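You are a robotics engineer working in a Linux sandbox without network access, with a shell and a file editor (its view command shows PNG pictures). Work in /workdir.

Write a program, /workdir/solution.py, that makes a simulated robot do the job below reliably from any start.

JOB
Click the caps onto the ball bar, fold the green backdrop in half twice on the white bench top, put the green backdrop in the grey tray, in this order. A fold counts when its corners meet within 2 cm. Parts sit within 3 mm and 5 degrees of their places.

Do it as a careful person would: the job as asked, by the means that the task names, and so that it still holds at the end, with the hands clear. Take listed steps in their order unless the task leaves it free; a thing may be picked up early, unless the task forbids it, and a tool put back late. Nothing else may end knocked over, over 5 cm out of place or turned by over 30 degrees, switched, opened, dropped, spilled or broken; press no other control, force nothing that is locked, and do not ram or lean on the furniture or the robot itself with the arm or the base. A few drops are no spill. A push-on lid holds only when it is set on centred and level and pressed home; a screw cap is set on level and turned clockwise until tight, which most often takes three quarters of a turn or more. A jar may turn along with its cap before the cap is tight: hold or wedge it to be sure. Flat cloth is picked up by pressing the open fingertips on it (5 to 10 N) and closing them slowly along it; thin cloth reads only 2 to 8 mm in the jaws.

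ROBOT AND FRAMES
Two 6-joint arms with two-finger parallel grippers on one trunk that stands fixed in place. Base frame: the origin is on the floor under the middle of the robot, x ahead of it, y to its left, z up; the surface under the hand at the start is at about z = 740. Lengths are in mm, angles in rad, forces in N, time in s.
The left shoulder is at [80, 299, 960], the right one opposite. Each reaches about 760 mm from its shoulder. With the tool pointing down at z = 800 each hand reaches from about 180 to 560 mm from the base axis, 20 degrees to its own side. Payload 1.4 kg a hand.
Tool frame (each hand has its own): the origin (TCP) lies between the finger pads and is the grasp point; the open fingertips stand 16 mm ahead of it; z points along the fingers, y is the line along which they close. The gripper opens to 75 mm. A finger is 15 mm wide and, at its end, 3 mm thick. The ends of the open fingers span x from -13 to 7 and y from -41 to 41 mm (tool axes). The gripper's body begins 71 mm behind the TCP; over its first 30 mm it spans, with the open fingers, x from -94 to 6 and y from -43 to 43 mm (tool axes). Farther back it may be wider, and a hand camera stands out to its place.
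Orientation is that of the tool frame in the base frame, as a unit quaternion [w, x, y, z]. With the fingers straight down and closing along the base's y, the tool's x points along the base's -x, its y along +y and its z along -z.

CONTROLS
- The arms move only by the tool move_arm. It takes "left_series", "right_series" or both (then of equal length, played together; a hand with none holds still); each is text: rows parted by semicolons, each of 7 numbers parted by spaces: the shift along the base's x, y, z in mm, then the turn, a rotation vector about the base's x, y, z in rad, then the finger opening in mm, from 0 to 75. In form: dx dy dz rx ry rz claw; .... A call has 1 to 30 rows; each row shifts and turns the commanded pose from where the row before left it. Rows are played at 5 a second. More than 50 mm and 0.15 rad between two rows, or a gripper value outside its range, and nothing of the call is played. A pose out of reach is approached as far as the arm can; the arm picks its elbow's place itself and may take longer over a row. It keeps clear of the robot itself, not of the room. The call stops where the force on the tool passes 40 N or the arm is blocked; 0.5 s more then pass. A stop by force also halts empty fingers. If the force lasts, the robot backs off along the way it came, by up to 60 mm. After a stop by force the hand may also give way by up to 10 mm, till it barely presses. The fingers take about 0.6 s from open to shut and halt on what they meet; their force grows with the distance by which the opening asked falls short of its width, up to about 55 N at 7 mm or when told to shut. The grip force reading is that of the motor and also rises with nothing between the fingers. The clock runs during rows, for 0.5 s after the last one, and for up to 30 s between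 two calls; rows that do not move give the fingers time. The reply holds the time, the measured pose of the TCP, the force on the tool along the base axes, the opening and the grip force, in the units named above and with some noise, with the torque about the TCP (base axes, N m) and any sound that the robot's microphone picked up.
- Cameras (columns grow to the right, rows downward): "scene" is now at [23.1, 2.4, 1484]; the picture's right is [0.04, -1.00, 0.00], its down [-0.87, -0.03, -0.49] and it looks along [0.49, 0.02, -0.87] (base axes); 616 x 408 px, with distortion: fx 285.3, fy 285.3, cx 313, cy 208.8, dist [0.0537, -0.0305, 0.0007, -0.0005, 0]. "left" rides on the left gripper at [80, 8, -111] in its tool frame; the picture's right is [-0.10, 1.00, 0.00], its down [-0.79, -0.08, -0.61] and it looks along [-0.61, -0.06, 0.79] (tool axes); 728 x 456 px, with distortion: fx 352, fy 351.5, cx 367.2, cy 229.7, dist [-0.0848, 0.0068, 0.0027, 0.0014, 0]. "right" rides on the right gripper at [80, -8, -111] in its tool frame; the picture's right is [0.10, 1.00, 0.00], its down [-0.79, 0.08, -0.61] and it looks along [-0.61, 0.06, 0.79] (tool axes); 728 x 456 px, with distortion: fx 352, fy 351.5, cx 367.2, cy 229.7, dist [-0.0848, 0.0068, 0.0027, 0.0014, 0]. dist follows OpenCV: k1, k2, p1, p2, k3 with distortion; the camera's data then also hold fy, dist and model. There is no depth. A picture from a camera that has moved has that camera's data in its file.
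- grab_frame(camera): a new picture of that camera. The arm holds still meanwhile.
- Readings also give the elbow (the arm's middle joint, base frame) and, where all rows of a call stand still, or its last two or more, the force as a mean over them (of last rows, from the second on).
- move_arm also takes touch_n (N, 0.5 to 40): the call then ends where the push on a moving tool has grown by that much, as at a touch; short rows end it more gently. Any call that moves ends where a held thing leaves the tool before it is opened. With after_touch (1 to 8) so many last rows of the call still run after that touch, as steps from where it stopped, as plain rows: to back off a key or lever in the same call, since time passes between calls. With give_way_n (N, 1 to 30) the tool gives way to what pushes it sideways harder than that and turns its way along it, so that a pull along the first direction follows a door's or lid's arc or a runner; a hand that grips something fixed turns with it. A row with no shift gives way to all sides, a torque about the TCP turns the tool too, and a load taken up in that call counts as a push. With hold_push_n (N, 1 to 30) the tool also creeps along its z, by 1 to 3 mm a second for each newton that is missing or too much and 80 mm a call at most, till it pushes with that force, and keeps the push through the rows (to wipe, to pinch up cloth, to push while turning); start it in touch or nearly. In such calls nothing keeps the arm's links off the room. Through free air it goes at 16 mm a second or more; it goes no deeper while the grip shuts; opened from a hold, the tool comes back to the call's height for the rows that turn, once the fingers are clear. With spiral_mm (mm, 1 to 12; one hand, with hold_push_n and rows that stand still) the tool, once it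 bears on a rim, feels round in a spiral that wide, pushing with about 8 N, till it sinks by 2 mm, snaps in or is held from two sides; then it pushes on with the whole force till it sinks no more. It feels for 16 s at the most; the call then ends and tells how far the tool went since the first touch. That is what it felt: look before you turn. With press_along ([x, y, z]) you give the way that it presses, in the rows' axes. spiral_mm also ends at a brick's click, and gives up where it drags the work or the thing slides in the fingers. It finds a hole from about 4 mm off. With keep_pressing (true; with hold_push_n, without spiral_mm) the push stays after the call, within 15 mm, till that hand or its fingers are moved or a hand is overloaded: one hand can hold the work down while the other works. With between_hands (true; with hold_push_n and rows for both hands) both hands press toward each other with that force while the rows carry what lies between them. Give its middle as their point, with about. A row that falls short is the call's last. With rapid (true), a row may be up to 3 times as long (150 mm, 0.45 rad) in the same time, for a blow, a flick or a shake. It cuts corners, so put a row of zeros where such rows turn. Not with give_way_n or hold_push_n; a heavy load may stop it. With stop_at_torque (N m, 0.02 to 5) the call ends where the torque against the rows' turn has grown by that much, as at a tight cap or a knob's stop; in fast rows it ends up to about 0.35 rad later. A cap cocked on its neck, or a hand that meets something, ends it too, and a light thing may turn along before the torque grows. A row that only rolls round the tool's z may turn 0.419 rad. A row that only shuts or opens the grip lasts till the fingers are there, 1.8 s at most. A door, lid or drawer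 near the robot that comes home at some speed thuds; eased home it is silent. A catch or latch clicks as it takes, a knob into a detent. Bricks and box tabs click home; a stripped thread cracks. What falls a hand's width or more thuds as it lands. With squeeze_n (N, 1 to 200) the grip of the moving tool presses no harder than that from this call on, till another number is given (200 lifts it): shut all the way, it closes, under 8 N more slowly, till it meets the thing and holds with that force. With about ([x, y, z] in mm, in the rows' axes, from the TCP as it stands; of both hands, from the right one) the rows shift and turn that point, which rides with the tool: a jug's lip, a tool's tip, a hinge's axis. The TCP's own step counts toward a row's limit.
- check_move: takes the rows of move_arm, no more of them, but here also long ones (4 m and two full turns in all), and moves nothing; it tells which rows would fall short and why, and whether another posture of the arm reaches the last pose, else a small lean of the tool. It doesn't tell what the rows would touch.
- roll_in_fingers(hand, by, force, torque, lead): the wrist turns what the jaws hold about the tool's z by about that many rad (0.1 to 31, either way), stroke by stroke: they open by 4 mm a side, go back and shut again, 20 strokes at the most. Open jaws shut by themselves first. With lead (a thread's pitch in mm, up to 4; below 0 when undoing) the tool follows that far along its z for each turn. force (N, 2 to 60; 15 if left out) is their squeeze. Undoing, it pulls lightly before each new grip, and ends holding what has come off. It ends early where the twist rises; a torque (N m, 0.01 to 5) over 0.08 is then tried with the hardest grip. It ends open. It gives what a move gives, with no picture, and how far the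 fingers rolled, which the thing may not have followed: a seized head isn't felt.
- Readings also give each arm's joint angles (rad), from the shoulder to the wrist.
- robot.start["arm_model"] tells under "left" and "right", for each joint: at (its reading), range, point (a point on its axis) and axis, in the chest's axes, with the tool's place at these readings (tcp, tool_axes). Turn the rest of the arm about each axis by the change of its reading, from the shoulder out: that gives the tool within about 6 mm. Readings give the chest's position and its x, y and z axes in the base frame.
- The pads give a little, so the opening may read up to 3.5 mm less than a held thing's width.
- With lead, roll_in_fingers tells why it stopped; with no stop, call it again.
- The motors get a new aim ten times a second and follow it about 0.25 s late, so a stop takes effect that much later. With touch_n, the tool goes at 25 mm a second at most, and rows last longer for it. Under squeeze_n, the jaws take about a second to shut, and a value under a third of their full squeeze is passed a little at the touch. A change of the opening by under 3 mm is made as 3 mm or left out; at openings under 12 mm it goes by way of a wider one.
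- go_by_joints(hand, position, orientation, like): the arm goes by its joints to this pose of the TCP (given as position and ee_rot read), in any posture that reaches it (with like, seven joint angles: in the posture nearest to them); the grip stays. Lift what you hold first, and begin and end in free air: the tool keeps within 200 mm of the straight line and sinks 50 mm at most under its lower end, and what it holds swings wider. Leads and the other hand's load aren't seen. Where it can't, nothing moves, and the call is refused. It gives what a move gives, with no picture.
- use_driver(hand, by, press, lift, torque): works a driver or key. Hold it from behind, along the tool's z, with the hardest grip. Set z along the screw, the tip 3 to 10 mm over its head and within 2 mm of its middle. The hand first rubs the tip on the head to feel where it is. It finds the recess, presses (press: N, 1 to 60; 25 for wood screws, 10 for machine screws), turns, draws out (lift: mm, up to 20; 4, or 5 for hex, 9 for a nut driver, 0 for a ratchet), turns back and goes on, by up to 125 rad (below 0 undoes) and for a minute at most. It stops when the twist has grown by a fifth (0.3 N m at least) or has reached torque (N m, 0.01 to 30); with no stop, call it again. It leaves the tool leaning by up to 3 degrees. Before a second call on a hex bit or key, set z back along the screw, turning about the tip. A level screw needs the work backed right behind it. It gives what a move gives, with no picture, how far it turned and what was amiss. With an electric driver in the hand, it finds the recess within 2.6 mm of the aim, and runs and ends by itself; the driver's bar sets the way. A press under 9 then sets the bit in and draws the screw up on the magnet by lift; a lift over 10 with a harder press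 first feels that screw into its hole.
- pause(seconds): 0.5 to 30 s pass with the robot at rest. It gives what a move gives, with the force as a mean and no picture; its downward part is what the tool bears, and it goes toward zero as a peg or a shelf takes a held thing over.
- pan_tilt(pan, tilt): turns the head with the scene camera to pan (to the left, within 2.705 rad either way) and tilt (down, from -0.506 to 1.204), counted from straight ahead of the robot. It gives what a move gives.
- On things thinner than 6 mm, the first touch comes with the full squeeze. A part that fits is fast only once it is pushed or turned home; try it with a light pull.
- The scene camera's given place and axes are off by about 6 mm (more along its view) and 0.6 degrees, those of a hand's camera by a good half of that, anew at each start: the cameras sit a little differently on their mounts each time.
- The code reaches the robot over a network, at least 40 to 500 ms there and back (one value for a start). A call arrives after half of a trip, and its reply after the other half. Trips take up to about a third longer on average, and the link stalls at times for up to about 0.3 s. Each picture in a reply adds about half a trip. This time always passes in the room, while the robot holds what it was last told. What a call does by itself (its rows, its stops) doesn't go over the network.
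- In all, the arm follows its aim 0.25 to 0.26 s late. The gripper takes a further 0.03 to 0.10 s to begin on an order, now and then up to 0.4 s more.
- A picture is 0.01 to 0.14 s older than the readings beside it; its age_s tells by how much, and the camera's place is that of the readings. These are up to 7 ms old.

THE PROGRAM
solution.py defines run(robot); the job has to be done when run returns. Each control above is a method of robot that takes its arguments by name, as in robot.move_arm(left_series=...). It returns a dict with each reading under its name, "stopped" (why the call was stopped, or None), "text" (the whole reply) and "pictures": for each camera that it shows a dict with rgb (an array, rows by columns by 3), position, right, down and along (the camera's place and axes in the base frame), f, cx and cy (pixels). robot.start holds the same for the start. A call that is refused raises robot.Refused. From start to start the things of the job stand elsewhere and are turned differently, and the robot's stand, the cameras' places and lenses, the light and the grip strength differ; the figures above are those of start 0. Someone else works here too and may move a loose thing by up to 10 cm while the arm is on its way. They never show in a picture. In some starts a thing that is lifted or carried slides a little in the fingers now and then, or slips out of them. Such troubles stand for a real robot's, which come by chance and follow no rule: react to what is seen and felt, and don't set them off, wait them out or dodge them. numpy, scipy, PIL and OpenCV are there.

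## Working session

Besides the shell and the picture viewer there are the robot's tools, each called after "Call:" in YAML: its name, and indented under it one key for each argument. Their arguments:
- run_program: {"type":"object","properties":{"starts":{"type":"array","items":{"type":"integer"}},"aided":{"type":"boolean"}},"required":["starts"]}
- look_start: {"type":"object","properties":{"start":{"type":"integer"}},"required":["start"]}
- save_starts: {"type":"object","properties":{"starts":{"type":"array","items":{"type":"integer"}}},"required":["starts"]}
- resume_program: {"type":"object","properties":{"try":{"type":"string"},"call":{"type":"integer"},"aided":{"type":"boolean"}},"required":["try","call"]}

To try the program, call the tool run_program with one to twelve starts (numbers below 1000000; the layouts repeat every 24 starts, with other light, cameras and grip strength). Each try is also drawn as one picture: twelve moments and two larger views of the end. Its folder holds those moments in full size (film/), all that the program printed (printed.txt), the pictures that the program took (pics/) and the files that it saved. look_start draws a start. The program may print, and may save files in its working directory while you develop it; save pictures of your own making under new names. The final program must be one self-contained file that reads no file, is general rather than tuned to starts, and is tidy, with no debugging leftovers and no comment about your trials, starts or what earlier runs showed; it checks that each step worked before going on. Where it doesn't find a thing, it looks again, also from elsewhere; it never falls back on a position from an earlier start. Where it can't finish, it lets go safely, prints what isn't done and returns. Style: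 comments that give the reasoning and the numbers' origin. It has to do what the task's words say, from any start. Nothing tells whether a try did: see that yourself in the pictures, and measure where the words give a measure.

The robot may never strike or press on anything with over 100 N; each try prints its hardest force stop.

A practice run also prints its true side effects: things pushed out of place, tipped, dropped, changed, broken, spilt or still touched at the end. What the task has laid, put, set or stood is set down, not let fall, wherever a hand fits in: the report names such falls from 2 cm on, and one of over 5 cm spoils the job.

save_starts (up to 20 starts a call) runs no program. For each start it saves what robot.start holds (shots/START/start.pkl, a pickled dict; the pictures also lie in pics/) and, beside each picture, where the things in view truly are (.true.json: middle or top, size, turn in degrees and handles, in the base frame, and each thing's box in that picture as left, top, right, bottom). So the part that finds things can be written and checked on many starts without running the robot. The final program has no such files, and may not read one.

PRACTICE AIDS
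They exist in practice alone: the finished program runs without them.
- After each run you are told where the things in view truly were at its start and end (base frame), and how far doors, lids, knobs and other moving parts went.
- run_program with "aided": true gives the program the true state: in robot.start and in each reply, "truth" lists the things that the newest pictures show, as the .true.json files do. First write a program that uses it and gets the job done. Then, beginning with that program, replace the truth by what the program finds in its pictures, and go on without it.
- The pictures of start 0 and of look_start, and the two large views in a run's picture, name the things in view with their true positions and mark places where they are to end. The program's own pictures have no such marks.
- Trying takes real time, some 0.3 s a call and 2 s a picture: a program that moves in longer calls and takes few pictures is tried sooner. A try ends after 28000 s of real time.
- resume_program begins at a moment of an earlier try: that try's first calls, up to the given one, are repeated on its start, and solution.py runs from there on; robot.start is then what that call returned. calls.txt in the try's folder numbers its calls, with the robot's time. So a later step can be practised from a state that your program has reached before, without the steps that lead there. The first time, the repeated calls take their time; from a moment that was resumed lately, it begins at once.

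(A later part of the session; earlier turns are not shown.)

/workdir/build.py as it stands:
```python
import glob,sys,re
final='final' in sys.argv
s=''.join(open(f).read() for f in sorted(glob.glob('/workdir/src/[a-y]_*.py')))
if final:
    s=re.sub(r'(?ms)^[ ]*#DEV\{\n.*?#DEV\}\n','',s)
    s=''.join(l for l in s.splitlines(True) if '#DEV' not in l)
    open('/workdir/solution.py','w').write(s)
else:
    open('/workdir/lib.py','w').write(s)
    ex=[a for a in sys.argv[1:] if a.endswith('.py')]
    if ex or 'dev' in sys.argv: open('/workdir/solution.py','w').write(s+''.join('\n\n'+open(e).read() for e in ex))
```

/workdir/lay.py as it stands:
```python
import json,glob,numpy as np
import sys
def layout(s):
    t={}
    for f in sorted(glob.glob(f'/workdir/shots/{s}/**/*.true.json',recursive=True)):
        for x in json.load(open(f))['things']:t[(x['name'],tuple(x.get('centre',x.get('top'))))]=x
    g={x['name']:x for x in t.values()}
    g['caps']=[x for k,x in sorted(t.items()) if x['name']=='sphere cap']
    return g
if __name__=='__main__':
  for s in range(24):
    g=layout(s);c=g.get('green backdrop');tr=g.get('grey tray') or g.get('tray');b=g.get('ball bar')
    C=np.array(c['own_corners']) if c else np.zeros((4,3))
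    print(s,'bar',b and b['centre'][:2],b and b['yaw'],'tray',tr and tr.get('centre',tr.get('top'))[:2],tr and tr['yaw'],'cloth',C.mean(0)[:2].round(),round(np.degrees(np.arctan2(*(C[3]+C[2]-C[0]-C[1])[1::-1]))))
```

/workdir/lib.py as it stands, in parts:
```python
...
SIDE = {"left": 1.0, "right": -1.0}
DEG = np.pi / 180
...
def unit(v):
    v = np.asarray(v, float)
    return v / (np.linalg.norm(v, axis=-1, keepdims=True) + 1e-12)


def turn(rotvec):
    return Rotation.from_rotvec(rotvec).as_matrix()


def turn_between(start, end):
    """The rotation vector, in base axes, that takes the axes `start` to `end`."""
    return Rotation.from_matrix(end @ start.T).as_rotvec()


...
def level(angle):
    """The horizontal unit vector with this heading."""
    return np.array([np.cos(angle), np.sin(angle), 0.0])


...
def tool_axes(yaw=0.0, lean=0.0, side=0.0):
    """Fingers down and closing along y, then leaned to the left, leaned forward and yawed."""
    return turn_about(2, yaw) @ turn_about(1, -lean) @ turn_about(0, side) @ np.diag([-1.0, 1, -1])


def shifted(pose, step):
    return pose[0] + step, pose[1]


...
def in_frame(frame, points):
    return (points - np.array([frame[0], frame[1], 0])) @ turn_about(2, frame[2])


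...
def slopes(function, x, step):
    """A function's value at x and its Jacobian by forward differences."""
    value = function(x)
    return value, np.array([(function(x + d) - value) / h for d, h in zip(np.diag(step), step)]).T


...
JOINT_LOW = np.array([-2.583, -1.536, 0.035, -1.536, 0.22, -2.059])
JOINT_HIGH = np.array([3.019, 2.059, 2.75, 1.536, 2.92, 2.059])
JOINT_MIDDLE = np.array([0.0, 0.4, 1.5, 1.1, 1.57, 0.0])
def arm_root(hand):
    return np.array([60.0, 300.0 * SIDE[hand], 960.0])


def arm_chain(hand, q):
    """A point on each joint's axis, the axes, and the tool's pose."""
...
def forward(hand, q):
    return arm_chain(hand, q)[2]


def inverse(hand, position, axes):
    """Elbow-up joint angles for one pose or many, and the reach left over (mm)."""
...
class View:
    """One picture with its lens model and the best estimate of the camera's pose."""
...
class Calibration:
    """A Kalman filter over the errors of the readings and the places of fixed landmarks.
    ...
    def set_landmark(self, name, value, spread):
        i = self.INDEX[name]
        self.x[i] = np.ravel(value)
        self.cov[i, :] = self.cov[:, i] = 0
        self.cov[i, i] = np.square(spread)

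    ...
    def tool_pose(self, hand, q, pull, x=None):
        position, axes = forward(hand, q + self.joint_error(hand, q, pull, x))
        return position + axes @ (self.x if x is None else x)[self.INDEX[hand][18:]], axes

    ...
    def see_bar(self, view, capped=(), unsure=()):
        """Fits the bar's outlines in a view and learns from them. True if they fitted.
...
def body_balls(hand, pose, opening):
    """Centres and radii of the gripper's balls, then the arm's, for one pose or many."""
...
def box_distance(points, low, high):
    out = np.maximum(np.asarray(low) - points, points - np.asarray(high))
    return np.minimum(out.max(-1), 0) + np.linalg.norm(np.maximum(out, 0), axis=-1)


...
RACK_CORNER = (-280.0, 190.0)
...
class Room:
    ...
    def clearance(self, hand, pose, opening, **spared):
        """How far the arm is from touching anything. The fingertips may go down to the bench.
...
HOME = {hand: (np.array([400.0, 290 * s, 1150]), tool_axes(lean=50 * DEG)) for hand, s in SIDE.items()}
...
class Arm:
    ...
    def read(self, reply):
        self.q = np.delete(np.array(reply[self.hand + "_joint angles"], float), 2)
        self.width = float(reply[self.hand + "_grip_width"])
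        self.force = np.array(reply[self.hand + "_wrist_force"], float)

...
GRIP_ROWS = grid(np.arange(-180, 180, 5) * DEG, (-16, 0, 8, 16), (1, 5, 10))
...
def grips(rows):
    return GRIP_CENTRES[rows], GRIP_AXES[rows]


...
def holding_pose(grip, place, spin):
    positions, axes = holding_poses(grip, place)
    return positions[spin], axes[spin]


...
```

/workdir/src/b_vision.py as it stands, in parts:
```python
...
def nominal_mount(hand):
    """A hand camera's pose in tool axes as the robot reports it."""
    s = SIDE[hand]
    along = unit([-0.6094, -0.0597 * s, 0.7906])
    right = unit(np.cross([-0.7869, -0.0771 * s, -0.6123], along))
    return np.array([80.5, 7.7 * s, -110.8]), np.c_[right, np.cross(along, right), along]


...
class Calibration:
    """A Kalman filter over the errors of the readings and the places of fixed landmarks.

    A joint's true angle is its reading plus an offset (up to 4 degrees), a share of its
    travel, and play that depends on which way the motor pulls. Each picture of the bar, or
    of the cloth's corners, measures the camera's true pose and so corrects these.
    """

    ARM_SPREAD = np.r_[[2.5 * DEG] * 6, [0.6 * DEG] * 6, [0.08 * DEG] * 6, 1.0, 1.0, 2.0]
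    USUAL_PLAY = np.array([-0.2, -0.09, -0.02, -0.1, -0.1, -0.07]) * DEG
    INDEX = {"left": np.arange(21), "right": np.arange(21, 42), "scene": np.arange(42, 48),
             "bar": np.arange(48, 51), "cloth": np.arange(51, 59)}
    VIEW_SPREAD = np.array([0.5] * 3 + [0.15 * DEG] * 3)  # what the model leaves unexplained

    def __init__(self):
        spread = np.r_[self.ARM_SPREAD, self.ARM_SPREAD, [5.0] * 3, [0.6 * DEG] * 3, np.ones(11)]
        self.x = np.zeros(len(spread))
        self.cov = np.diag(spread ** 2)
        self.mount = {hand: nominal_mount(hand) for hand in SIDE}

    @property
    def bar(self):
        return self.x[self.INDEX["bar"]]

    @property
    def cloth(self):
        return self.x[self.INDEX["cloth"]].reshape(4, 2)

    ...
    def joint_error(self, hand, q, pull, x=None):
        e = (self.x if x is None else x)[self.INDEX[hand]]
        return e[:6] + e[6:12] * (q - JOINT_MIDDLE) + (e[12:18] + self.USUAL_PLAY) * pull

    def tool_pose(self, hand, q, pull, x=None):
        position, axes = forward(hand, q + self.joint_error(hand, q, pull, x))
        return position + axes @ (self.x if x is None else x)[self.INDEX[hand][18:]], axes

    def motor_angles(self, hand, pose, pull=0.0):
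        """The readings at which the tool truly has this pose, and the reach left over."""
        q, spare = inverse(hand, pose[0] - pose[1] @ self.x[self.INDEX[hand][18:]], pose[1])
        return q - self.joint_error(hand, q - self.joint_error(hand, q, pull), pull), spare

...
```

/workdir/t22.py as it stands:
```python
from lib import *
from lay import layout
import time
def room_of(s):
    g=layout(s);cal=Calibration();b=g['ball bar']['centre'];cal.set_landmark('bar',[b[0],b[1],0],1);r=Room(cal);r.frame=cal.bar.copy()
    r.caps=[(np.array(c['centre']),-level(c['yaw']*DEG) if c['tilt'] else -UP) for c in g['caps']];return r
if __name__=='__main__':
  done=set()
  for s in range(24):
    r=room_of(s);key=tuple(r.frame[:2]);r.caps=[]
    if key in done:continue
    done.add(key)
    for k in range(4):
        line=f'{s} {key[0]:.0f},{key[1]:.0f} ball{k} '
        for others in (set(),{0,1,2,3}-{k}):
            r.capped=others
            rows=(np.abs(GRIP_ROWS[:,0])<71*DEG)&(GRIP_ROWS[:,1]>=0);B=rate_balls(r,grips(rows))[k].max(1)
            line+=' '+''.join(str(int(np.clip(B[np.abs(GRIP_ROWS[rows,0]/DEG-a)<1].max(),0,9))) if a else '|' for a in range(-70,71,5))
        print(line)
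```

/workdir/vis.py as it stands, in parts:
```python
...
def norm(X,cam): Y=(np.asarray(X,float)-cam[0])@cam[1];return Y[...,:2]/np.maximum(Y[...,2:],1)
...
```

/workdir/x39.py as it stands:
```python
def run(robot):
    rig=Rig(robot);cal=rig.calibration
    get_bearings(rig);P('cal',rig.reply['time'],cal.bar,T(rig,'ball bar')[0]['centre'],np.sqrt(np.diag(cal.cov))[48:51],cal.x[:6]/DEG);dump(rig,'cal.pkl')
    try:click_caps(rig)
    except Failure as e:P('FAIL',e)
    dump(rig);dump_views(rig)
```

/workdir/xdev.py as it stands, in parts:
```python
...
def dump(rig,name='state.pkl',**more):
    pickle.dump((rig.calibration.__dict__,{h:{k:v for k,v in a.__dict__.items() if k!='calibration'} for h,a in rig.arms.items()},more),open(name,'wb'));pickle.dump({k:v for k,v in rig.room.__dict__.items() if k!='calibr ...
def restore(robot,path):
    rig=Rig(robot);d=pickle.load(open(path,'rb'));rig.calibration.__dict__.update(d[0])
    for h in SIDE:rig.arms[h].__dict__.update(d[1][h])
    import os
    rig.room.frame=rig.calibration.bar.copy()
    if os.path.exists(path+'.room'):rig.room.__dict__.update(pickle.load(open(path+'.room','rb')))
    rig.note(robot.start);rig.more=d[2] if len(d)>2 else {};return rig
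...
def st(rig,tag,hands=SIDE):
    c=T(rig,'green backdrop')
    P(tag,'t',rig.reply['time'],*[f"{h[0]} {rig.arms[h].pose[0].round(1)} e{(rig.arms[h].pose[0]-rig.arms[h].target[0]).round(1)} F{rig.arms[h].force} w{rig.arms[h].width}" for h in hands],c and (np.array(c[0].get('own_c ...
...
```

```bash
cd /workdir && cat > t25.py <<'E'
from lib import *
import pickle,glob,sys
from lay import layout
np.set_printoptions(precision=2,suppress=True,linewidth=190)
def load(run):
    L=[]
    for d,c in pickle.load(open(f'runs/{run}/views.pkl','rb')):
        v=View.__new__(View);v.__dict__.update(d);L.append((v,c))
    return L
def refield(v):
    w=View(v.camera,dict(rgb=v.rgb,f=1,cx=0,cy=0,position=[0,0,0],right=[1,0,0],down=[0,1,0],along=[0,0,1]));v.field=w.field;return v
def fit(run,pin,n=14,setup=None):
    cal=Calibration();cal.mount=pickle.load(open(f'runs/{run}/cal.pkl','rb'))[0]['mount']
    if setup:setup(cal)
    b=layout(int(run.split('start')[1]))['ball bar']['centre'];cal.set_landmark('bar',[b[0],b[1],0],[.3,.3,.002] if pin else [15,15,.05]);k=0;chi=[]
    for v,c in load(run):
        if c or k>=n:break
        refield(v)
        if cal.see_bar(v):k+=1;chi.append(v.bar_fit[1])
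    return cal,cal.bar-[b[0],b[1],0],chi
if __name__=='__main__':
  for run in ['080_start4','080_start8','080_start11','080_start13','081_start15']:
    cal,e,chi=fit(run,1);print(run,e,'off',cal.x[:6]/DEG,'gain',cal.x[6:12]/DEG,'tcp',cal.x[18:21],'scene',cal.x[42:45],cal.x[45:48]/DEG,np.round(chi))
E
python3 t25.py
```

```text
080_start4 [-0.11  0.01 -0.  ] off [-1.34  0.11 -0.65  1.31 -2.82  1.65] gain [ 0.06 -0.37 -0.16 -0.73  0.18 -0.07] tcp [0.37 0.37 1.04] scene [-0.64  0.44  0.42] [-0.13 -0.02  0.15] [ 0.  2.  6.  2.  5.  5. 12.  1.  0. 10.]
080_start8 [ 0.12  0.01 -0.  ] off [ 0.58 -1.32  1.91 -1.91  1.47  0.66] gain [ 0.38  0.2  -0.36 -0.28 -0.04  0.03] tcp [ 0.56  0.29 -3.7 ] scene [-0.13 -0.98  0.42] [ 0.19 -0.07 -0.06] [0. 1. 5. 2. 1. 2. 1. 3. 0. 5.]
080_start11 [-0.3  -0.15  0.  ] off [-0.16  0.68 -0.97  1.48  0.16  1.44] gain [-0.08 -0.33 -0.02 -0.42  0.17  0.13] tcp [ 0.72 -0.62 -1.45] scene [ 0.54  0.45 -0.48] [-0.02  0.17  0.11] [ 0.  0.  1.  7.  4.  4.  1.  1.  0. 19.  4. 13.  0.  3.]
080_start13 [ 0.1   0.07 -0.  ] off [ 0.47 -1.05  1.7  -1.83  1.32  0.49] gain [ 0.13 -0.3  -0.63 -0.66 -0.16  0.07] tcp [ 0.48  0.19 -2.96] scene [ 1.43 -1.09  1.66] [0.16 0.51 0.24] [1. 3. 2. 2. 3. 3. 3. 2. 0. 0. 0. 0. 2. 2.]
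081_start15 [ 0.57 -0.05  0.  ] off [ 0.17 -2.37  4.34 -5.54 -0.5  -2.91] gain [ 0.16  0.11 -0.97 -0.43 -0.79  0.04] tcp [ 0.79 -0.38 -9.08] scene [-2.27  1.89 -1.06] [-0.26 -0.59 -0.16] [ 2.  5.  9. 12.  5. 13. 13. 10.  0.  2.  5.  2.  0.  0.]
```

```bash
cd /workdir && cat > t26.py <<'E'
from t25 import *
runs=['080_start4','080_start8','080_start11','080_start13','081_start15','081_start8','081_start11','081_start13']
def setup(cal):
    cal.cov[:6,:6]=np.eye(6)*(5*DEG)**2
C=[]
for run in runs[:5]:
    cal,e,chi=fit(run,1,20,setup);C.append(cal);s=int(run.split('start')[1]);st=pickle.load(open(f'shots/{s}/start.pkl','rb'));q=np.delete(np.array(st['left_joint angles']),2)
    p,R=cal.tool_pose('left',q,0.);p0,R0=forward('left',q)
    print(run,'off',cal.x[:6]/DEG,'gain',cal.x[6:12]/DEG,'tcp',cal.x[18:21],'sd',np.sqrt(np.diag(cal.cov))[:6]/DEG,'\n   start err',p-p0,turn_between(R0,R)/DEG,np.round(chi))
for x in(250,350,450,550):
  for z in(760,860,960):
    q,sp=inverse('left',np.array([x,300.,z]),tool_axes())
    if sp>0:print(x,z,*[c.tool_pose('left',q,0.)[0]-forward('left',q)[0] for c in C])
E
python3 t26.py
```

```text
080_start4 off [-1.34  0.09 -0.64  1.31 -2.82  1.65] gain [ 0.06 -0.36 -0.16 -0.72  0.18 -0.07] tcp [0.38 0.35 1.03] sd [0.09 0.21 0.26 0.22 0.1  0.13] 
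   start err [-2.29 -3.86  1.82] [-2.78  0.95  2.96] [ 0.  1.  6.  2.  4.  5. 12.  1.  0. 11.]
080_start8 off [ 0.56 -1.42  2.04 -2.    1.46  0.66] gain [ 0.4   0.16 -0.42 -0.33 -0.06  0.01] tcp [ 0.62  0.26 -3.5 ] sd [0.19 0.29 0.34 0.31 0.21 0.15] 
   start err [-0.68  0.38  0.67] [ 0.54 -2.04 -0.04] [0. 1. 5. 2. 1. 2. 1. 3. 0. 5.]
080_start11 off [-0.19  0.76 -1.04  1.47  0.13  1.48] gain [-0.1  -0.24  0.08 -0.34  0.21  0.11] tcp [ 0.78 -0.39 -1.69] sd [0.07 0.15 0.2  0.17 0.07 0.1 ] 
   start err [-1.08  0.15  2.97] [0.59 1.02 1.76] [ 0.  0.  1.  7.  4.  4.  1.  1.  0. 19.  3. 13.  0.  3.  2.  4.  6.]
080_start13 off [ 0.48 -1.02  1.8  -1.98  1.32  0.46] gain [ 0.15 -0.46 -0.75 -0.74 -0.21  0.04] tcp [ 0.4   0.2  -3.27] sd [0.07 0.16 0.2  0.17 0.07 0.09] 
   start err [ 1.97  1.75 -1.27] [ 1.26 -1.48  0.  ] [1. 1. 2. 3. 3. 3. 3. 2. 0. 0. 0. 0. 2. 2. 1. 7.]
081_start15 off [ 0.16 -2.74  4.81 -5.88 -0.48 -2.95] gain [ 0.25  0.15 -1.11 -0.62 -0.76 -0.09] tcp [ 0.83 -0.33 -7.89] sd [0.08 0.2  0.23 0.2  0.09 0.11] 
   start err [ 4.05 -1.55 -1.83] [-1.16 -3.89 -3.2 ] [ 2.  4.  8. 10.  5. 12. 11.  8.  0.  1.  5.  1.  0.  0.  5.  6.]
250 760 [-2.19 -4.75  1.62] [-1.1   2.03  3.87] [-3.15 -0.54  2.33] [0.58 2.   3.44] [1.86 0.12 6.36]
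250 860 [-2.09 -4.74  2.06] [-0.77  2.03  1.35] [-2.61 -0.54  3.39] [0.96 2.   0.84] [2.95 0.11 0.37]
250 960 [-1.96 -4.74  1.92] [-0.34  2.02 -0.1 ] [-2.11 -0.53  3.8 ] [ 1.88  1.99 -1.04] [ 4.53  0.11 -3.19]
350 760 [-2.25 -2.4   2.08] [-1.59  1.05  4.66] [-2.89 -0.2   1.89] [-0.39  1.17  4.16] [ 0.29 -0.16  7.35]
350 860 [-2.3  -2.41  2.09] [-1.46  1.05  2.86] [-2.42 -0.2   2.5 ] [-0.19  1.16  1.84] [ 1.04 -0.16  2.88]
350 960 [-2.28 -2.4   1.83] [-0.95  1.05  1.61] [-2.04 -0.2   2.78] [0.71 1.16 0.01] [ 2.8  -0.17 -0.29]
450 760 [-2.33 -0.06  2.81] [-1.34  0.07  4.74] [-2.88  0.13  1.85] [-0.62  0.33  4.56] [ 0.38 -0.44  6.82]
450 860 [-2.54 -0.07  2.51] [-1.03  0.07  3.55] [-2.59  0.14  2.1 ] [-0.31  0.32  2.6 ] [ 1.57 -0.44  3.68]
450 960 [-2.64 -0.07  2.08] [0.05 0.06 2.73] [-2.49  0.14  2.14] [1.06 0.31 1.16] [ 4.63 -0.45  1.51]
550 760 [-2.17  2.29  4.09] [ 2.05 -0.94  3.05] [-3.72  0.47  2.71] [ 2.85 -0.55  4.24] [ 7.67 -0.74  2.47]
```

```bash
cd /workdir && python3 - <<'E'
p='/workdir/src/b_vision.py';s=open(p).read()
s=s.replace("ARM_SPREAD = np.r_[[2.5 * DEG] * 6, [0.6 * DEG] * 6, [0.08 * DEG] * 6, 1.0, 1.0, 2.0]","ARM_SPREAD = np.r_[[3 * DEG] * 6, [0.6 * DEG] * 6, [0.08 * DEG] * 6, 1.0, 1.0, 4.0]")
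s=s.replace('''        self.mount = {hand: nominal_mount(hand) for hand in SIDE}

''','''        self.mount = {hand: nominal_mount(hand) for hand in SIDE}
        # The tool is read degrees wrong but only millimetres out of place, so the joints' errors
        # must nearly cancel in the middle of the work space.
        for hand, s in SIDE.items():
            q = inverse(hand, np.array([430.0, 300 * s, 880]), tool_axes())[0]
            link = slopes(lambda x: self.tool_pose(hand, q, 0.0, x)[0], self.x, np.full(len(self.x), 1e-4))[1]
            self.cov -= self.cov @ link.T @ np.linalg.solve(link @ self.cov @ link.T + 2.0 ** 2 * np.eye(3), link @ self.cov)

''')
s=s.replace("plus an offset (up to 4 degrees)","plus an offset (up to 6 degrees)")
open(p,'w').write(s)
E
python3 build.py; cat > t27.py <<'E'
from t25 import *
for run in ['080_start4','080_start8','080_start11','080_start13','081_start15','081_start8']:
    cal,e,chi=fit(run,0,8);print(run,e,np.sqrt(np.diag(cal.cov))[48:50],'off',cal.x[:6]/DEG,'gain',cal.x[6:12]/DEG,'tcp',cal.x[18:21],np.round(chi))
E
python3 t27.py
```

```text
080_start4 [-0.91  1.33  0.01] [1.52 2.19] off [-1.44 -0.66  0.19  0.88 -2.66  1.92] gain [ 0.39 -0.63 -0.3  -0.87  0.18 -0.21] tcp [ 0.47 -0.24  2.23] [ 0.  3.  6.  2.  3.  7. 12.  1.]
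080_start8 [ 3.04 -1.01 -0.01] [1.65 2.52] off [ 0.59 -0.93  1.3  -1.79  1.4   0.39] gain [ 0.44  0.14 -0.28 -0.21  0.08 -0.01] tcp [ 0.22  0.07 -2.89] [0. 2. 4. 1. 1. 1. 0. 3.]
080_start11 [-1.7  -0.41  0.  ] [1.43 2.46] off [-0.05  0.53 -0.79  1.73  0.32  1.54] gain [ 0.18  0.27  0.36  0.09  0.29 -0.  ] tcp [ 0.53  0.06 -1.28] [0. 1. 1. 7. 4. 3. 2. 0.]
080_start13 [ 2.37  0.19 -0.  ] [1.32 2.18] off [ 0.54 -0.67  1.08 -1.57  1.4   0.39] gain [ 0.19 -0.19 -0.5  -0.51  0.07  0.  ] tcp [ 0.26  0.34 -2.19] [0. 3. 2. 2. 3. 2. 2. 2.]
081_start15 [10.13 -1.03 -0.  ] [1.39 2.22] off [ 0.13 -1.55  2.24 -4.68 -0.72 -2.98] gain [ 0.15 -0.21 -0.81 -0.66 -0.13 -0.17] tcp [ 1.14  0.2  -4.05] [ 1. 12.  6.  6.  5.  4.  3.  3.]
081_start8 [ 3.45  0.17 -0.  ] [1.6 2.6] off [ 0.76 -0.59  0.76 -1.31  1.87  0.53] gain [ 0.18  0.58 -0.06 -0.04 -0.01 -0.04] tcp [ 0.52 -0.34 -3.62] [0. 6. 2. 2. 1. 4. 3. 2.]
```

```bash
cd /workdir && cat > t28.py <<'E'
from t25 import *
import os
def measure(run):
    f=f'runs/{run}/meas.pkl'
    if os.path.exists(f):return pickle.load(open(f,'rb'))
    base,_,_=fit(run,1,14);out=[];b=layout(int(run.split('start')[1]))['ball bar']['centre'];seen=[]
    for v,c in load(run):
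        if v.camera!='left' or any(np.abs(v.q-q).max()<.05 for q in seen):continue
        seen.append(v.q);refield(v);cal=Calibration();cal.mount=base.mount;cal.x=base.x.copy();cal.cov=base.cov.copy();cal.set_landmark('bar',[b[0],b[1],0],[.01,.01,1e-5]);cal.VIEW_SPREAD=np.array([5]*3+[1*DEG]*3)
        got={}
        cal.absorb=lambda link,prior,step,info:got.update(I=(info-prior)[:6,:6])
        if cal.see_bar(v,c):out.append((v.q,v.pull,v.pose,got['I'],len(c)))
    pickle.dump((out,base.mount['left']),open(f,'wb'));return out,base.mount['left']
import lib
from scipy.optimize import least_squares
GROUP={'off':[4*DEG]*6,'gain':[.6*DEG]*6,'play':[.08*DEG]*6,'tcp':[1,1,2],'tcpbig':[6,6,6],'base':[5,5,5],'tilt':[.5*DEG]*2,'len':[4,4,4,4,4],'sag':[1*DEG]*3,'mount':[.3*DEG]*3,'sin':[1*DEG]*12}
def model(p,q,pull,mount):
    g=lambda k:p.get(k,np.zeros(len(GROUP[k])))
    t=q+g('off')+g('gain')*(q-JOINT_MIDDLE)+(g('play')+Calibration.USUAL_PLAY)*pull+g('sin')[:6]*np.sin(2*q)+g('sin')[6:]*np.cos(2*q)
    pts,ax,(tip,R)=arm_chain('left',t)
    lev=np.array([np.linalg.norm(((pts[4]+tip)/2-pts[k])[:2])/400 for k in(1,2,3)]);t=t+np.r_[0,g('sag')*lev,0,0]
    pts,ax,(tip,R)=arm_chain('left',t);L=g('len')
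    tip=tip+L[0]*unit(pts[2]-pts[1])+L[1]*unit(pts[3]-pts[2])+L[2]*unit(pts[4]-pts[3])+L[3]*level(-t[0])+L[4]*ax[1]+R@(g('tcp')+g('tcpbig'))
    T=turn(np.r_[g('tilt'),0]);root=arm_root('left')
    return root+T@(tip+R@mount[0]-root)+g('base'),T@R@turn(g('mount'))@mount[1]
def batch(M,mount,keys):
    sz=np.concatenate([GROUP[k] for k in keys]);W=[]
    for q,pull,pose,I,n in M:
        C=np.linalg.inv(I+1e-6*np.eye(6))+np.diag(np.array([.4]*3+[.12*DEG]*3)**2);W.append(np.linalg.cholesky(np.linalg.inv(C)).T)
    def un(x):
        p={};i=0
        for k in keys:n=len(GROUP[k]);p[k]=(x*sz)[i:i+n];i+=n
        return p
    def res(x):
        p=un(x);r=[x]
        for (q,pull,pose,I,n),w in zip(M,W):
            a,R=model(p,q,pull,mount);r.append(w@np.r_[a-pose[0],turn_between(pose[1],R)])
        return np.concatenate(r)
    s=least_squares(res,np.zeros(len(sz)),loss='soft_l1',f_scale=2);return un(s.x),2*s.cost
if __name__=='__main__':
  for run in sys.argv[1:]:
    M,mount=measure(run);M=[m for m in M if m[4]<=2];print(run,len(M),'mount',mount[0]-nominal_mount('left')[0])
    for extra in ([],['tcpbig'],['base'],['tilt'],['len'],['sag'],['mount'],['sin']):
        p,c=batch(M,mount,['off','gain','play','tcp']+extra);print(' ',extra,round(c),'off',p['off']/DEG,'tcp',p['tcp'],*[p[k]/(DEG if GROUP[k][0]<.5 else 1) for k in extra])
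E
python3 t28.py 081_start15 081_start13
```

```text
081_start15 23 mount [-0.38  0.43  2.34]
  [] 398 off [-0.04 -2.99  5.16 -6.23 -0.66 -3.16] tcp [ 0.61 -0.64 -6.75]
  ['tcpbig'] 391 off [-0.05 -2.95  5.15 -6.25 -0.66 -3.17] tcp [ 0.02 -0.02 -0.63] [ 0.61 -0.66 -6.36]
  ['base'] 277 off [ 0.13 -1.27  1.59 -4.41 -0.74 -2.96] tcp [ 0.89 -0.22 -3.78] [-10.47   0.74  -0.02]
  ['tilt'] 398 off [-0.06 -2.89  5.18 -6.26 -0.64 -3.18] tcp [ 0.58 -0.66 -6.78] [-0.05 -0.1 ]
  ['len'] 317 off [-0.03 -1.16  2.18 -5.07 -0.65 -3.11] tcp [ 0.73 -0.53 -8.7 ] [ 1.75 -1.38  4.97 -9.26  0.04]
  ['sag'] 388 off [-0.02 -3.79  5.06 -6.19 -0.64 -3.14] tcp [ 0.46 -0.66 -6.58] [0.9  0.11 0.44]
  ['mount'] 389 off [-0.05 -2.91  5.04 -6.09 -0.7  -2.98] tcp [ 1.03 -0.71 -6.38] [-0.17 -0.19  0.16]
  ['sin'] 375 off [ 0.15 -2.81  5.1  -5.73 -0.69 -3.1 ] tcp [ 0.82 -0.69 -7.2 ] [-0.15  0.01 -0.04 -0.4   0.41 -0.34 -0.23 -0.2  -0.01  0.3  -0.07 -0.07]
081_start13 20 mount [ 2.59 -0.68  0.61]
  [] 133 off [ 0.52 -1.08  1.63 -1.78  1.36  0.64] tcp [ 0.47  0.23 -2.7 ]
  ['tcpbig'] 131 off [ 0.52 -1.05  1.62 -1.79  1.36  0.64] tcp [ 0.01  0.01 -0.28] [ 0.47  0.23 -2.57]
  ['base'] 119 off [ 0.29 -1.11  0.81 -1.04  1.38  0.43] tcp [ 0.44  0.16 -2.02] [-1.51 -2.11 -2.36]
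  ['tilt'] 129 off [ 0.46 -1.21  1.63 -1.79  1.41  0.58] tcp [ 0.41  0.15 -2.8 ] [-0.22  0.14]
  ['len'] 125 off [ 0.43 -0.89  1.49 -1.79  1.4   0.55] tcp [ 0.4   0.08 -2.47] [ 1.35  2.73 -0.41 -3.87 -0.89]
  ['sag'] 105 off [ 0.49 -1.75  1.18 -1.51  1.36  0.62] tcp [ 0.16 -0.01 -2.35] [ 0.68  0.71 -1.69]
  ['mount'] 121 off [ 0.51 -1.06  1.55 -1.67  1.33  0.68] tcp [ 0.79 -0.12 -2.51] [-0.2  -0.12  0.03]
  ['sin'] 110 off [ 0.45 -1.27  1.64 -1.61  1.26  0.71] tcp [ 0.54  0.07 -2.65] [-0.13  0.35 -0.07  0.17 -0.02 -0.3   0.07  0.09  0.21  0.33 -0.17  0.06]
```

```bash
cd /workdir && cat > t29.py <<'E'
from t28 import *
from multiprocessing import Pool
GROUP['base']=[10,10,3];GROUP['sag']=[1.5*DEG]*3
def go(run):
    M,mount=measure(run);M=[m for m in M if m[4]<=2];o=f'{run} {len(M)}'
    for extra in ([],['base'],['sag'],['base','sag'],['base','sag','mount']):
        p,c=batch(M,mount,['off','gain','play','tcp']+extra);o+='\n'+' '.join(map(str,[' ',extra,round(c),'off',p['off']/DEG,'tcp',p['tcp'],*[p[k]/(DEG if GROUP[k][0]<.5 else 1) for k in extra]]))
    return o
for o in Pool(2).imap(go,['081_start15','081_start13','080_start4','081_start11']):print(o)
E
OMP_NUM_THREADS=1 python3 t29.py
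```

```text
081_start15 23
  [] 398 off [-0.04 -2.99  5.16 -6.23 -0.66 -3.16] tcp [ 0.61 -0.64 -6.75]
  ['base'] 274 off [ 0.13 -1.25  1.53 -4.38 -0.74 -2.96] tcp [ 0.89 -0.21 -3.72] [-10.64   0.74  -0.05]
  ['sag'] 387 off [-0.02 -3.83  5.08 -6.2  -0.64 -3.14] tcp [ 0.45 -0.67 -6.6 ] [0.96 0.07 0.51]
  ['base', 'sag'] 256 off [ 0.14 -1.22  0.76 -4.58 -0.72 -2.96] tcp [ 0.83 -0.23 -2.92] [-11.06   0.7    2.64] [ 0.23  1.35 -0.29]
  ['base', 'sag', 'mount'] 248 off [ 0.14 -1.12  0.66 -4.49 -0.77 -2.83] tcp [ 0.89 -0.47 -2.79] [-11.19   0.77   2.83] [ 0.19  1.37 -0.58] [-0.19 -0.03  0.12]
081_start13 20
  [] 133 off [ 0.52 -1.08  1.63 -1.78  1.36  0.64] tcp [ 0.47  0.23 -2.7 ]
  ['base'] 119 off [ 0.29 -1.07  0.82 -1.08  1.39  0.43] tcp [ 0.45  0.18 -2.  ] [-1.56 -2.13 -2.08]
  ['sag'] 103 off [ 0.49 -1.75  1.15 -1.49  1.36  0.62] tcp [ 0.15 -0.03 -2.33] [ 0.68  0.77 -1.87]
  ['base', 'sag'] 93 off [ 0.33 -1.24  0.24 -1.15  1.38  0.47] tcp [ 0.2   0.09 -1.46] [-1.96 -1.64  0.26] [ 0.47  1.08 -1.62]
  ['base', 'sag', 'mount'] 86 off [ 0.31 -1.2   0.29 -1.16  1.35  0.52] tcp [ 0.23 -0.17 -1.59] [-1.85 -1.7   0.33] [ 0.41  1.07 -1.54] [-0.16 -0.01  0.04]
080_start4 20
  [] 240 off [-1.32  0.64 -1.49  1.83 -2.78  1.71] tcp [ 0.77  0.49 -0.35]
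  ['base'] 190 off [-1.29 -0.76  0.77  0.88 -2.84  1.68] tcp [ 0.34 -0.03 -2.48] [ 6.27  0.97 -2.47]
  ['sag'] 223 off [-1.34  0.46 -2.39  1.95 -2.8   1.67] tcp [0.43 0.36 0.12] [ 0.02  1.52 -0.02]
  ['base', 'sag'] 177 off [-1.28 -0.69  0.05  0.75 -2.86  1.69] tcp [ 0.06 -0.02 -2.07] [ 6.07  1.16 -0.73] [ 0.07  1.33 -0.06]
  ['base', 'sag', 'mount'] 176 off [-1.28 -0.68 -0.03  0.78 -2.88  1.71] tcp [ 0.06 -0.12 -2.08] [ 6.01  1.23 -0.65] [ 0.07  1.42 -0.15] [-0.06 -0.    0.02]
081_start11 21
  [] 313 off [-0.03  0.84 -1.41  1.7   0.3   1.42] tcp [ 0.59 -0.99 -1.6 ]
  ['base'] 210 off [ 0.29 -0.98  0.6   1.43  0.23  1.8 ] tcp [ 0.56 -0.28 -2.6 ] [ 6.94  2.73 -5.04]
  ['sag'] 293 off [-0.05  0.51 -2.26  1.92  0.27  1.43] tcp [ 0.64 -0.91 -1.05] [ 0.2   1.35 -0.84]
  ['base', 'sag'] 204 off [ 0.3  -0.72  0.05  1.3   0.21  1.81] tcp [ 0.65 -0.32 -2.17] [ 6.41  2.85 -2.93] [-0.    0.89 -0.59]
  ['base', 'sag', 'mount'] 204 off [ 0.29 -0.75  0.07  1.28  0.21  1.86] tcp [ 0.59 -0.27 -2.2 ] [ 6.36  2.84 -3.  ] [ 0.01  0.88 -0.55] [-0.02  0.02  0.05]
```

```bash
cd /workdir
python3 - <<'E'
p='/workdir/src/b_vision.py';s=open(p).read()
a=s.index("    A joint's true angle is its reading");b=s.index("        self.mount = {hand: nominal_mount(hand) for hand in SIDE}")
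s=s[:a]+'''    A joint's true angle is its reading plus an offset, a share of its travel, and play that
    depends on which way the motor pulls; the tool and the arm's root are some mm out of place
    too. Each picture of the bar, or of the cloth's corners, measures the camera's true pose
    and so corrects these. The usual values and their spreads are from fits to such pictures.
    """

    ARM_USUAL = np.r_[np.array([0, -1.0, 0.8] + [0] * 9 + [-0.2, -0.09, -0.02, -0.1, -0.1, -0.07]) * DEG, 0.5, 0, -2.5, 0, 0, 0]
    ARM_SPREAD = np.r_[np.array([1.5, 0.8, 0.8, 3, 3, 3] + [0.6] * 6 + [0.08] * 6) * DEG, 1, 1, 2, 8, 4, 3]
    INDEX = {"left": np.arange(24), "right": np.arange(24, 48), "scene": np.arange(48, 54),
             "bar": np.arange(54, 57), "cloth": np.arange(57, 65)}
    VIEW_SPREAD = np.array([0.5] * 3 + [0.15 * DEG] * 3)  # what the model leaves unexplained

    def __init__(self):
        self.x = np.r_[self.ARM_USUAL, self.ARM_USUAL, np.zeros(17)]
        self.cov = np.diag(np.r_[self.ARM_SPREAD, self.ARM_SPREAD, [5.0] * 3, [0.6 * DEG] * 3, np.ones(11)] ** 2)
'''+s[b:]
s=s.replace("+ 2.0 ** 2 * np.eye(3), link @ self.cov)","+ 3.0 ** 2 * np.eye(3), link @ self.cov)")
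s=s.replace("so the joints' errors\n        # must nearly cancel","so these errors\n        # must nearly cancel")
s=s.replace("(e[12:18] + self.USUAL_PLAY) * pull","e[12:18] * pull")
s=s.replace('''        position, axes = forward(hand, q + self.joint_error(hand, q, pull, x))
        return position + axes @ (self.x if x is None else x)[self.INDEX[hand][18:]], axes
''','''        e = (self.x if x is None else x)[self.INDEX[hand]]
        position, axes = forward(hand, q + self.joint_error(hand, q, pull, x))
        return position + axes @ e[18:21] + e[21:], axes
''')
s=s.replace('''        q, spare = inverse(hand, pose[0] - pose[1] @ self.x[self.INDEX[hand][18:]], pose[1])
''','''        e = self.x[self.INDEX[hand]]
        q, spare = inverse(hand, pose[0] - pose[1] @ e[18:21] - e[21:], pose[1])
''')
open(p,'w').write(s)
p='/workdir/xdev.py';s=open(p).read()
s=s.replace("    for h in SIDE:rig.arms[h].__dict__.update(d[1][h])\n","""    c=rig.calibration
    if len(c.x)==59:
        i=np.r_[0:21,24:45,48:65];x=np.zeros(65);x[i]=c.x;C=np.eye(65)*1e-4;C[np.ix_(i,i)]=c.cov;c.x,c.cov=x,C
        for o in(12,36):c.x[o:o+6]+=c.ARM_USUAL[12:18]
    for h in SIDE:rig.arms[h].__dict__.update(d[1][h])
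""")
open(p,'w').write(s)
s=open('x39.py').read().replace("[48:51],cal.x[:6]/DEG","[54:57],cal.x[:6]/DEG,cal.x[18:24]");open('x39.py','w').write(s)
s=open('t27.py').read().replace("[48:50]","[54:56]").replace("cal.x[18:21]","cal.x[18:24]");open('t27.py','w').write(s)
E
python3 build.py; python3 t27.py
```

```text
080_start4 [-1.33  0.72  0.01] [2.78 2.92] off [-1.24 -1.12  1.2   0.51 -2.65  1.98] gain [ 0.26 -0.61 -0.5  -0.79 -0.14 -0.12] tcp [ 0.53 -0.21 -0.78  3.73  0.8  -0.46] [0. 5. 5. 2. 3. 2. 6. 1.]
080_start8 [-1.39 -0.59 -0.  ] [2.95 3.3 ] off [ 0.47 -0.71  0.98 -1.66  1.39  0.36] gain [ 0.35  0.07 -0.21 -0.18  0.05  0.01] tcp [ 0.27  0.12 -3.26 -5.18 -0.58  0.23] [0. 1. 2. 1. 1. 1. 0. 3.]
080_start11 [-1.21  0.32  0.  ] [2.82 3.24] off [-0.1  -0.42  0.71  1.14  0.32  1.48] gain [ 0.22  0.21 -0.03 -0.04 -0.02 -0.02] tcp [ 0.97  0.12 -3.03  5.03 -0.23 -0.6 ] [0. 2. 1. 1. 4. 2. 1. 1.]
080_start13 [-2.24  0.85 -0.  ] [2.73 2.95] off [ 0.29 -0.77  0.75 -1.2   1.39  0.36] gain [ 0.13  0.   -0.42 -0.59  0.07 -0.01] tcp [ 0.38  0.34 -2.7  -4.57 -1.14 -1.73] [0. 4. 1. 1. 2. 2. 2. 2.]
081_start15 [ 0.65 -1.76 -0.  ] [2.77 2.98] off [ 0.18 -0.82  0.9  -4.07 -0.78 -2.98] gain [ 0.09 -0.16 -0.42 -0.54  0.04 -0.17] tcp [  1.01   0.22  -2.52 -13.03   0.18   0.72] [1. 7. 2. 2. 1. 1. 1. 1.]
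081_start8 [-1.04  0.55 -0.  ] [2.94 3.35] off [ 0.7  -0.52  0.48 -1.12  1.87  0.5 ] gain [ 0.07  0.66  0.1  -0.01 -0.09 -0.02] tcp [ 0.64 -0.31 -3.94 -4.91 -0.21 -0.2 ] [0. 3. 2. 8. 1. 3. 3. 2.]
```

```bash
cd /workdir && sed -n 19,32p runs/081_start8/log.txt | cut -c1-200; cat > t30.py <<'E'
from t22 import *
np.set_printoptions(precision=2,suppress=True,linewidth=190)
r=room_of(8);r.caps=[];r.frame=np.array([537.5,188,-.01])
row=np.where((np.abs(GRIP_ROWS[:,0]/DEG+90)<1)&(GRIP_ROWS[:,1]==8)&(GRIP_ROWS[:,2]==5))[0][0]
pose=holding_pose(grips(row),(np.array([498.92,338.16,762]),level(45*DEG)),6)
def info(pose):
    q=inverse('left',*pose)[0];az=-q[0];rel=np.array([533,190])+[-286,197]-[60,300];pts=arm_chain('left',q)[0]
    c,rad=body_balls('left',pose,58);l=in_frame(r.frame,c);d=box_distance(l,(-2000,RACK_CORNER[1],0),(RACK_CORNER[0],2000,2000))-rad
    return q,'lat',round(rel@[-np.sin(az),np.cos(az)]),'along',round(rel@[np.cos(az),np.sin(az)]),'elbow r',round(np.linalg.norm(pts[2][:2]-[60,300])),'rack',d.min().round(),r.clearance('left',pose,58).round()
for d in([0,0,0],[0,0,60],[-22,-2,135]):print(info(shifted(pose,np.array(d))))
a=inverse('left',*shifted(pose,np.array([-22,-2,135])))[0];b=inverse('left',*HOME['left'])[0]
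for t in np.linspace(0,1,8):print(info(forward('left',a+t*(b-a))))
E
python3 t30.py
```

```text
  half t 154.0 [431.21 186.35 811.87] e [-1.63 -2.67 -1.05] [ 0.05  0.48 -0.22] F [-5.1  3.6  3.1] w 35.9 50.1 [([428.0, 190.0, 802.0], -112.0, 1)]
  REPLY 157.9 ['heard: snap']
  F8 t 159.3 [431.02 185.45 793.01] e [-1.55 -3.77  2.22] [ 0.69  0.76 -0.67] F [-9.5  5.7  5.9] w 35.9 50.1 [([428.0, 189.0, 783.0], -113.0, 1)]
survey 170.4 {0} [[526.0, 347.0, 759.0], [572.0, 276.0, 759.0], [730.0, 270.0, 759.0]] [537.52 187.86  -0.01]
  inspect (array([522.49, 345.79, 758.81]), array([-0.9 ,  0.44,  0.  ])) (np.float32(0.8732057), np.float64(1.0)) 0.6579336196490775 0.8695652173913043 -0.01956521739130434
  inspect (array([522.64, 347.05, 759.36]), array([-0.9 ,  0.44,  0.  ])) (np.float32(0.8531931), np.float64(1.0)) 0.6128280259125228 0.9066666666666666 -0.07623188405797096
  inspect (array([523.06, 346.79, 758.56]), array([-0.9 ,  0.43,  0.  ])) (np.float32(0.86113495), np.float64(1.0)) 0.5785475308276838 0.8304498269896193 -0.056681711047590316
  take [-90.   8.   5.] direct -0.9533152225947465 pick 11.680065601464037 11.849443271950943
  above [-1.56  0.22  2.22] 0.9999763120026745
  at t 205.0 [514.49 348.7  765.86] e [-0.22  0.57 -0.81] [-0.05  0.02  0.06] F [ 0.1 -0.5  3.5] w 58.1 0.1 [([517.0, 349.0, 759.0], 155.0, 90)]
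  grip [0.82 0.01 1.64] 2.1376003975766205 0.47058823529411764 0.5013980274060001 0.9064327485380117
  lay (np.float64(6.8), (array([498.92, 338.16, 762.  ]), array([0.71, 0.71, 0.  ])), np.int64(6))
  laid t 224.1 [492.07 329.58 766.34] e [-2.29 -1.26  2.2 ] [-0.03  0.55  0.03] F [ 0.2 -0.3  0.6] w 57.8 0.0 [([500.0, 330.0, 759.0], -45.0, 90)]
STOPPED there is no clear way
(array([-0.09,  1.1 ,  1.02,  1.14,  1.7 ,  0.71]), 'lat', 70, 'along', 194, 'elbow r', 255, 'rack', np.float64(18.0), np.float64(12.0))
(array([-0.09,  1.02,  0.92,  1.31,  1.7 ,  0.71]), 'lat', 70, 'along', 194, 'elbow r', 246, 'rack', np.float64(12.0), np.float64(6.0))
(array([-0.09,  0.87,  0.91,  1.48,  1.7 ,  0.71]), 'lat', 70, 'along', 194, 'elbow r', 221, 'rack', np.float64(-2.0), np.float64(-8.0))
(array([-0.09,  0.87,  0.91,  1.48,  1.7 ,  0.71]), 'lat', 70, 'along', 194, 'elbow r', 221, 'rack', np.float64(-2.0), np.float64(-8.0))
(array([-0.07,  0.71,  1.  ,  1.4 ,  1.69,  0.61]), 'lat', 74, 'along', 193, 'elbow r', 193, 'rack', np.float64(-1.0), np.float64(-7.0))
(array([-0.05,  0.56,  1.09,  1.33,  1.68,  0.51]), 'lat', 77, 'along', 191, 'elbow r', 160, 'rack', np.float64(3.0), np.float64(-3.0))
(array([-0.03,  0.4 ,  1.18,  1.25,  1.66,  0.41]), 'lat', 81, 'along', 190, 'elbow r', 123, 'rack', np.float64(8.0), np.float64(2.0))
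(array([-0.01,  0.25,  1.26,  1.18,  1.65,  0.32]), 'lat', 84, 'along', 188, 'elbow r', 85, 'rack', np.float64(12.0), np.float64(6.0))
(array([0.  , 0.09, 1.35, 1.11, 1.63, 0.22]), 'lat', 88, 'along', 187, 'elbow r', 44, 'rack', np.float64(14.0), np.float64(8.0))
(array([ 0.02, -0.06,  1.44,  1.03,  1.62,  0.12]), 'lat', 91, 'along', 185, 'elbow r', 3, 'rack', np.float64(15.0), np.float64(9.0))
(array([ 0.04, -0.22,  1.53,  0.96,  1.6 ,  0.03]), 'lat', 95, 'along', 183, 'elbow r', 37, 'rack', np.float64(13.0), np.float64(7.0))
```

```bash
cd /workdir && cat > t31.py <<'E'
from t22 import *
np.set_printoptions(precision=2,suppress=True,linewidth=190)
eye=np.array([26,5,1485.])
caps=np.array([c[0] for s in range(24) for c in room_of(s).caps]);print(caps.min(0),caps.max(0),caps[caps[:,1]>480])
def hid(pose,pts):
    c,r=body_balls('left',pose,75);d=unit(pts-eye);t=(c-eye)@d.T
    return (np.sqrt(np.maximum(((c-eye)**2).sum(1)[:,None]-t**2,0))-r[:,None]).min(0)
for x,y,z,l in[(400,290,1150,50),(400,275,1150,50),(400,275,1200,60),(400,275,1230,70),(420,275,1250,75),(380,275,1250,75),(400,275,1300,90)]:
    p=np.array([x,y,z*1.]),tool_axes(0,l*DEG);q,sp=inverse('left',*p);print(x,y,z,l,q,np.sort(hid(p,caps))[:5],np.minimum(q-JOINT_LOW,JOINT_HIGH-q).min(),room_of(8).clearance('left',p,75),room_of(0).clearance('left',p,75))
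E
python3 t31.py
```

```text
[237. 232. 759.] [781. 562. 765.] [[461. 504. 759.]
 [274. 516. 759.]
 [516. 562. 759.]
 [311. 491. 759.]
 [412. 504. 759.]
 [434. 502. 759.]
 [387. 483. 759.]
 [461. 491. 759.]
 [365. 503. 759.]
 [412. 550. 759.]
 [566. 517. 759.]
 [574. 498. 759.]]
400 290 1150 50 [ 0.04 -0.22  1.53  0.96  1.6   0.03] [18.34 37.05 41.43 44.38 45.46] 0.5797374200174814 4.1932871349908964 104.1932871349909
400 275 1150 50 [ 0.1  -0.21  1.53  0.96  1.65  0.07] [ 5.94 30.31 31.64 31.84 34.97] 0.5780721277450118 1.6210533405603087 101.62105334056031
400 275 1200 60 [ 0.11 -0.27  1.48  0.9   1.67  0.06] [21.18 39.6  46.29 47.05 48.02] 0.640738557441093 -0.8909411383555152 99.10905886164448
400 275 1230 70 [ 0.13 -0.36  1.55  0.73  1.69  0.04] [25.39 40.66 48.7  51.13 53.4 ] 0.8022314483680568 -4.407235228509251 95.59276477149075
420 275 1250 75 [ 0.12 -0.33  1.53  0.64  1.68  0.03] [41.26 45.31 51.45 64.36 66.51] 0.8998615729378622 -2.794849247376135 97.20515075262387
380 275 1250 75 [ 0.15 -0.45  1.59  0.7   1.71  0.04] [28.11 47.67 47.95 51.25 55.63] 0.8366978471411154 -9.400223948434927 90.59977605156507
400 275 1300 90 [ 0.14 -0.48  1.65  0.39  1.71  0.  ] [51.76 55.5  61.12 70.93 73.56] 1.05749167002524 -9.838491548262766 90.16150845173723
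```

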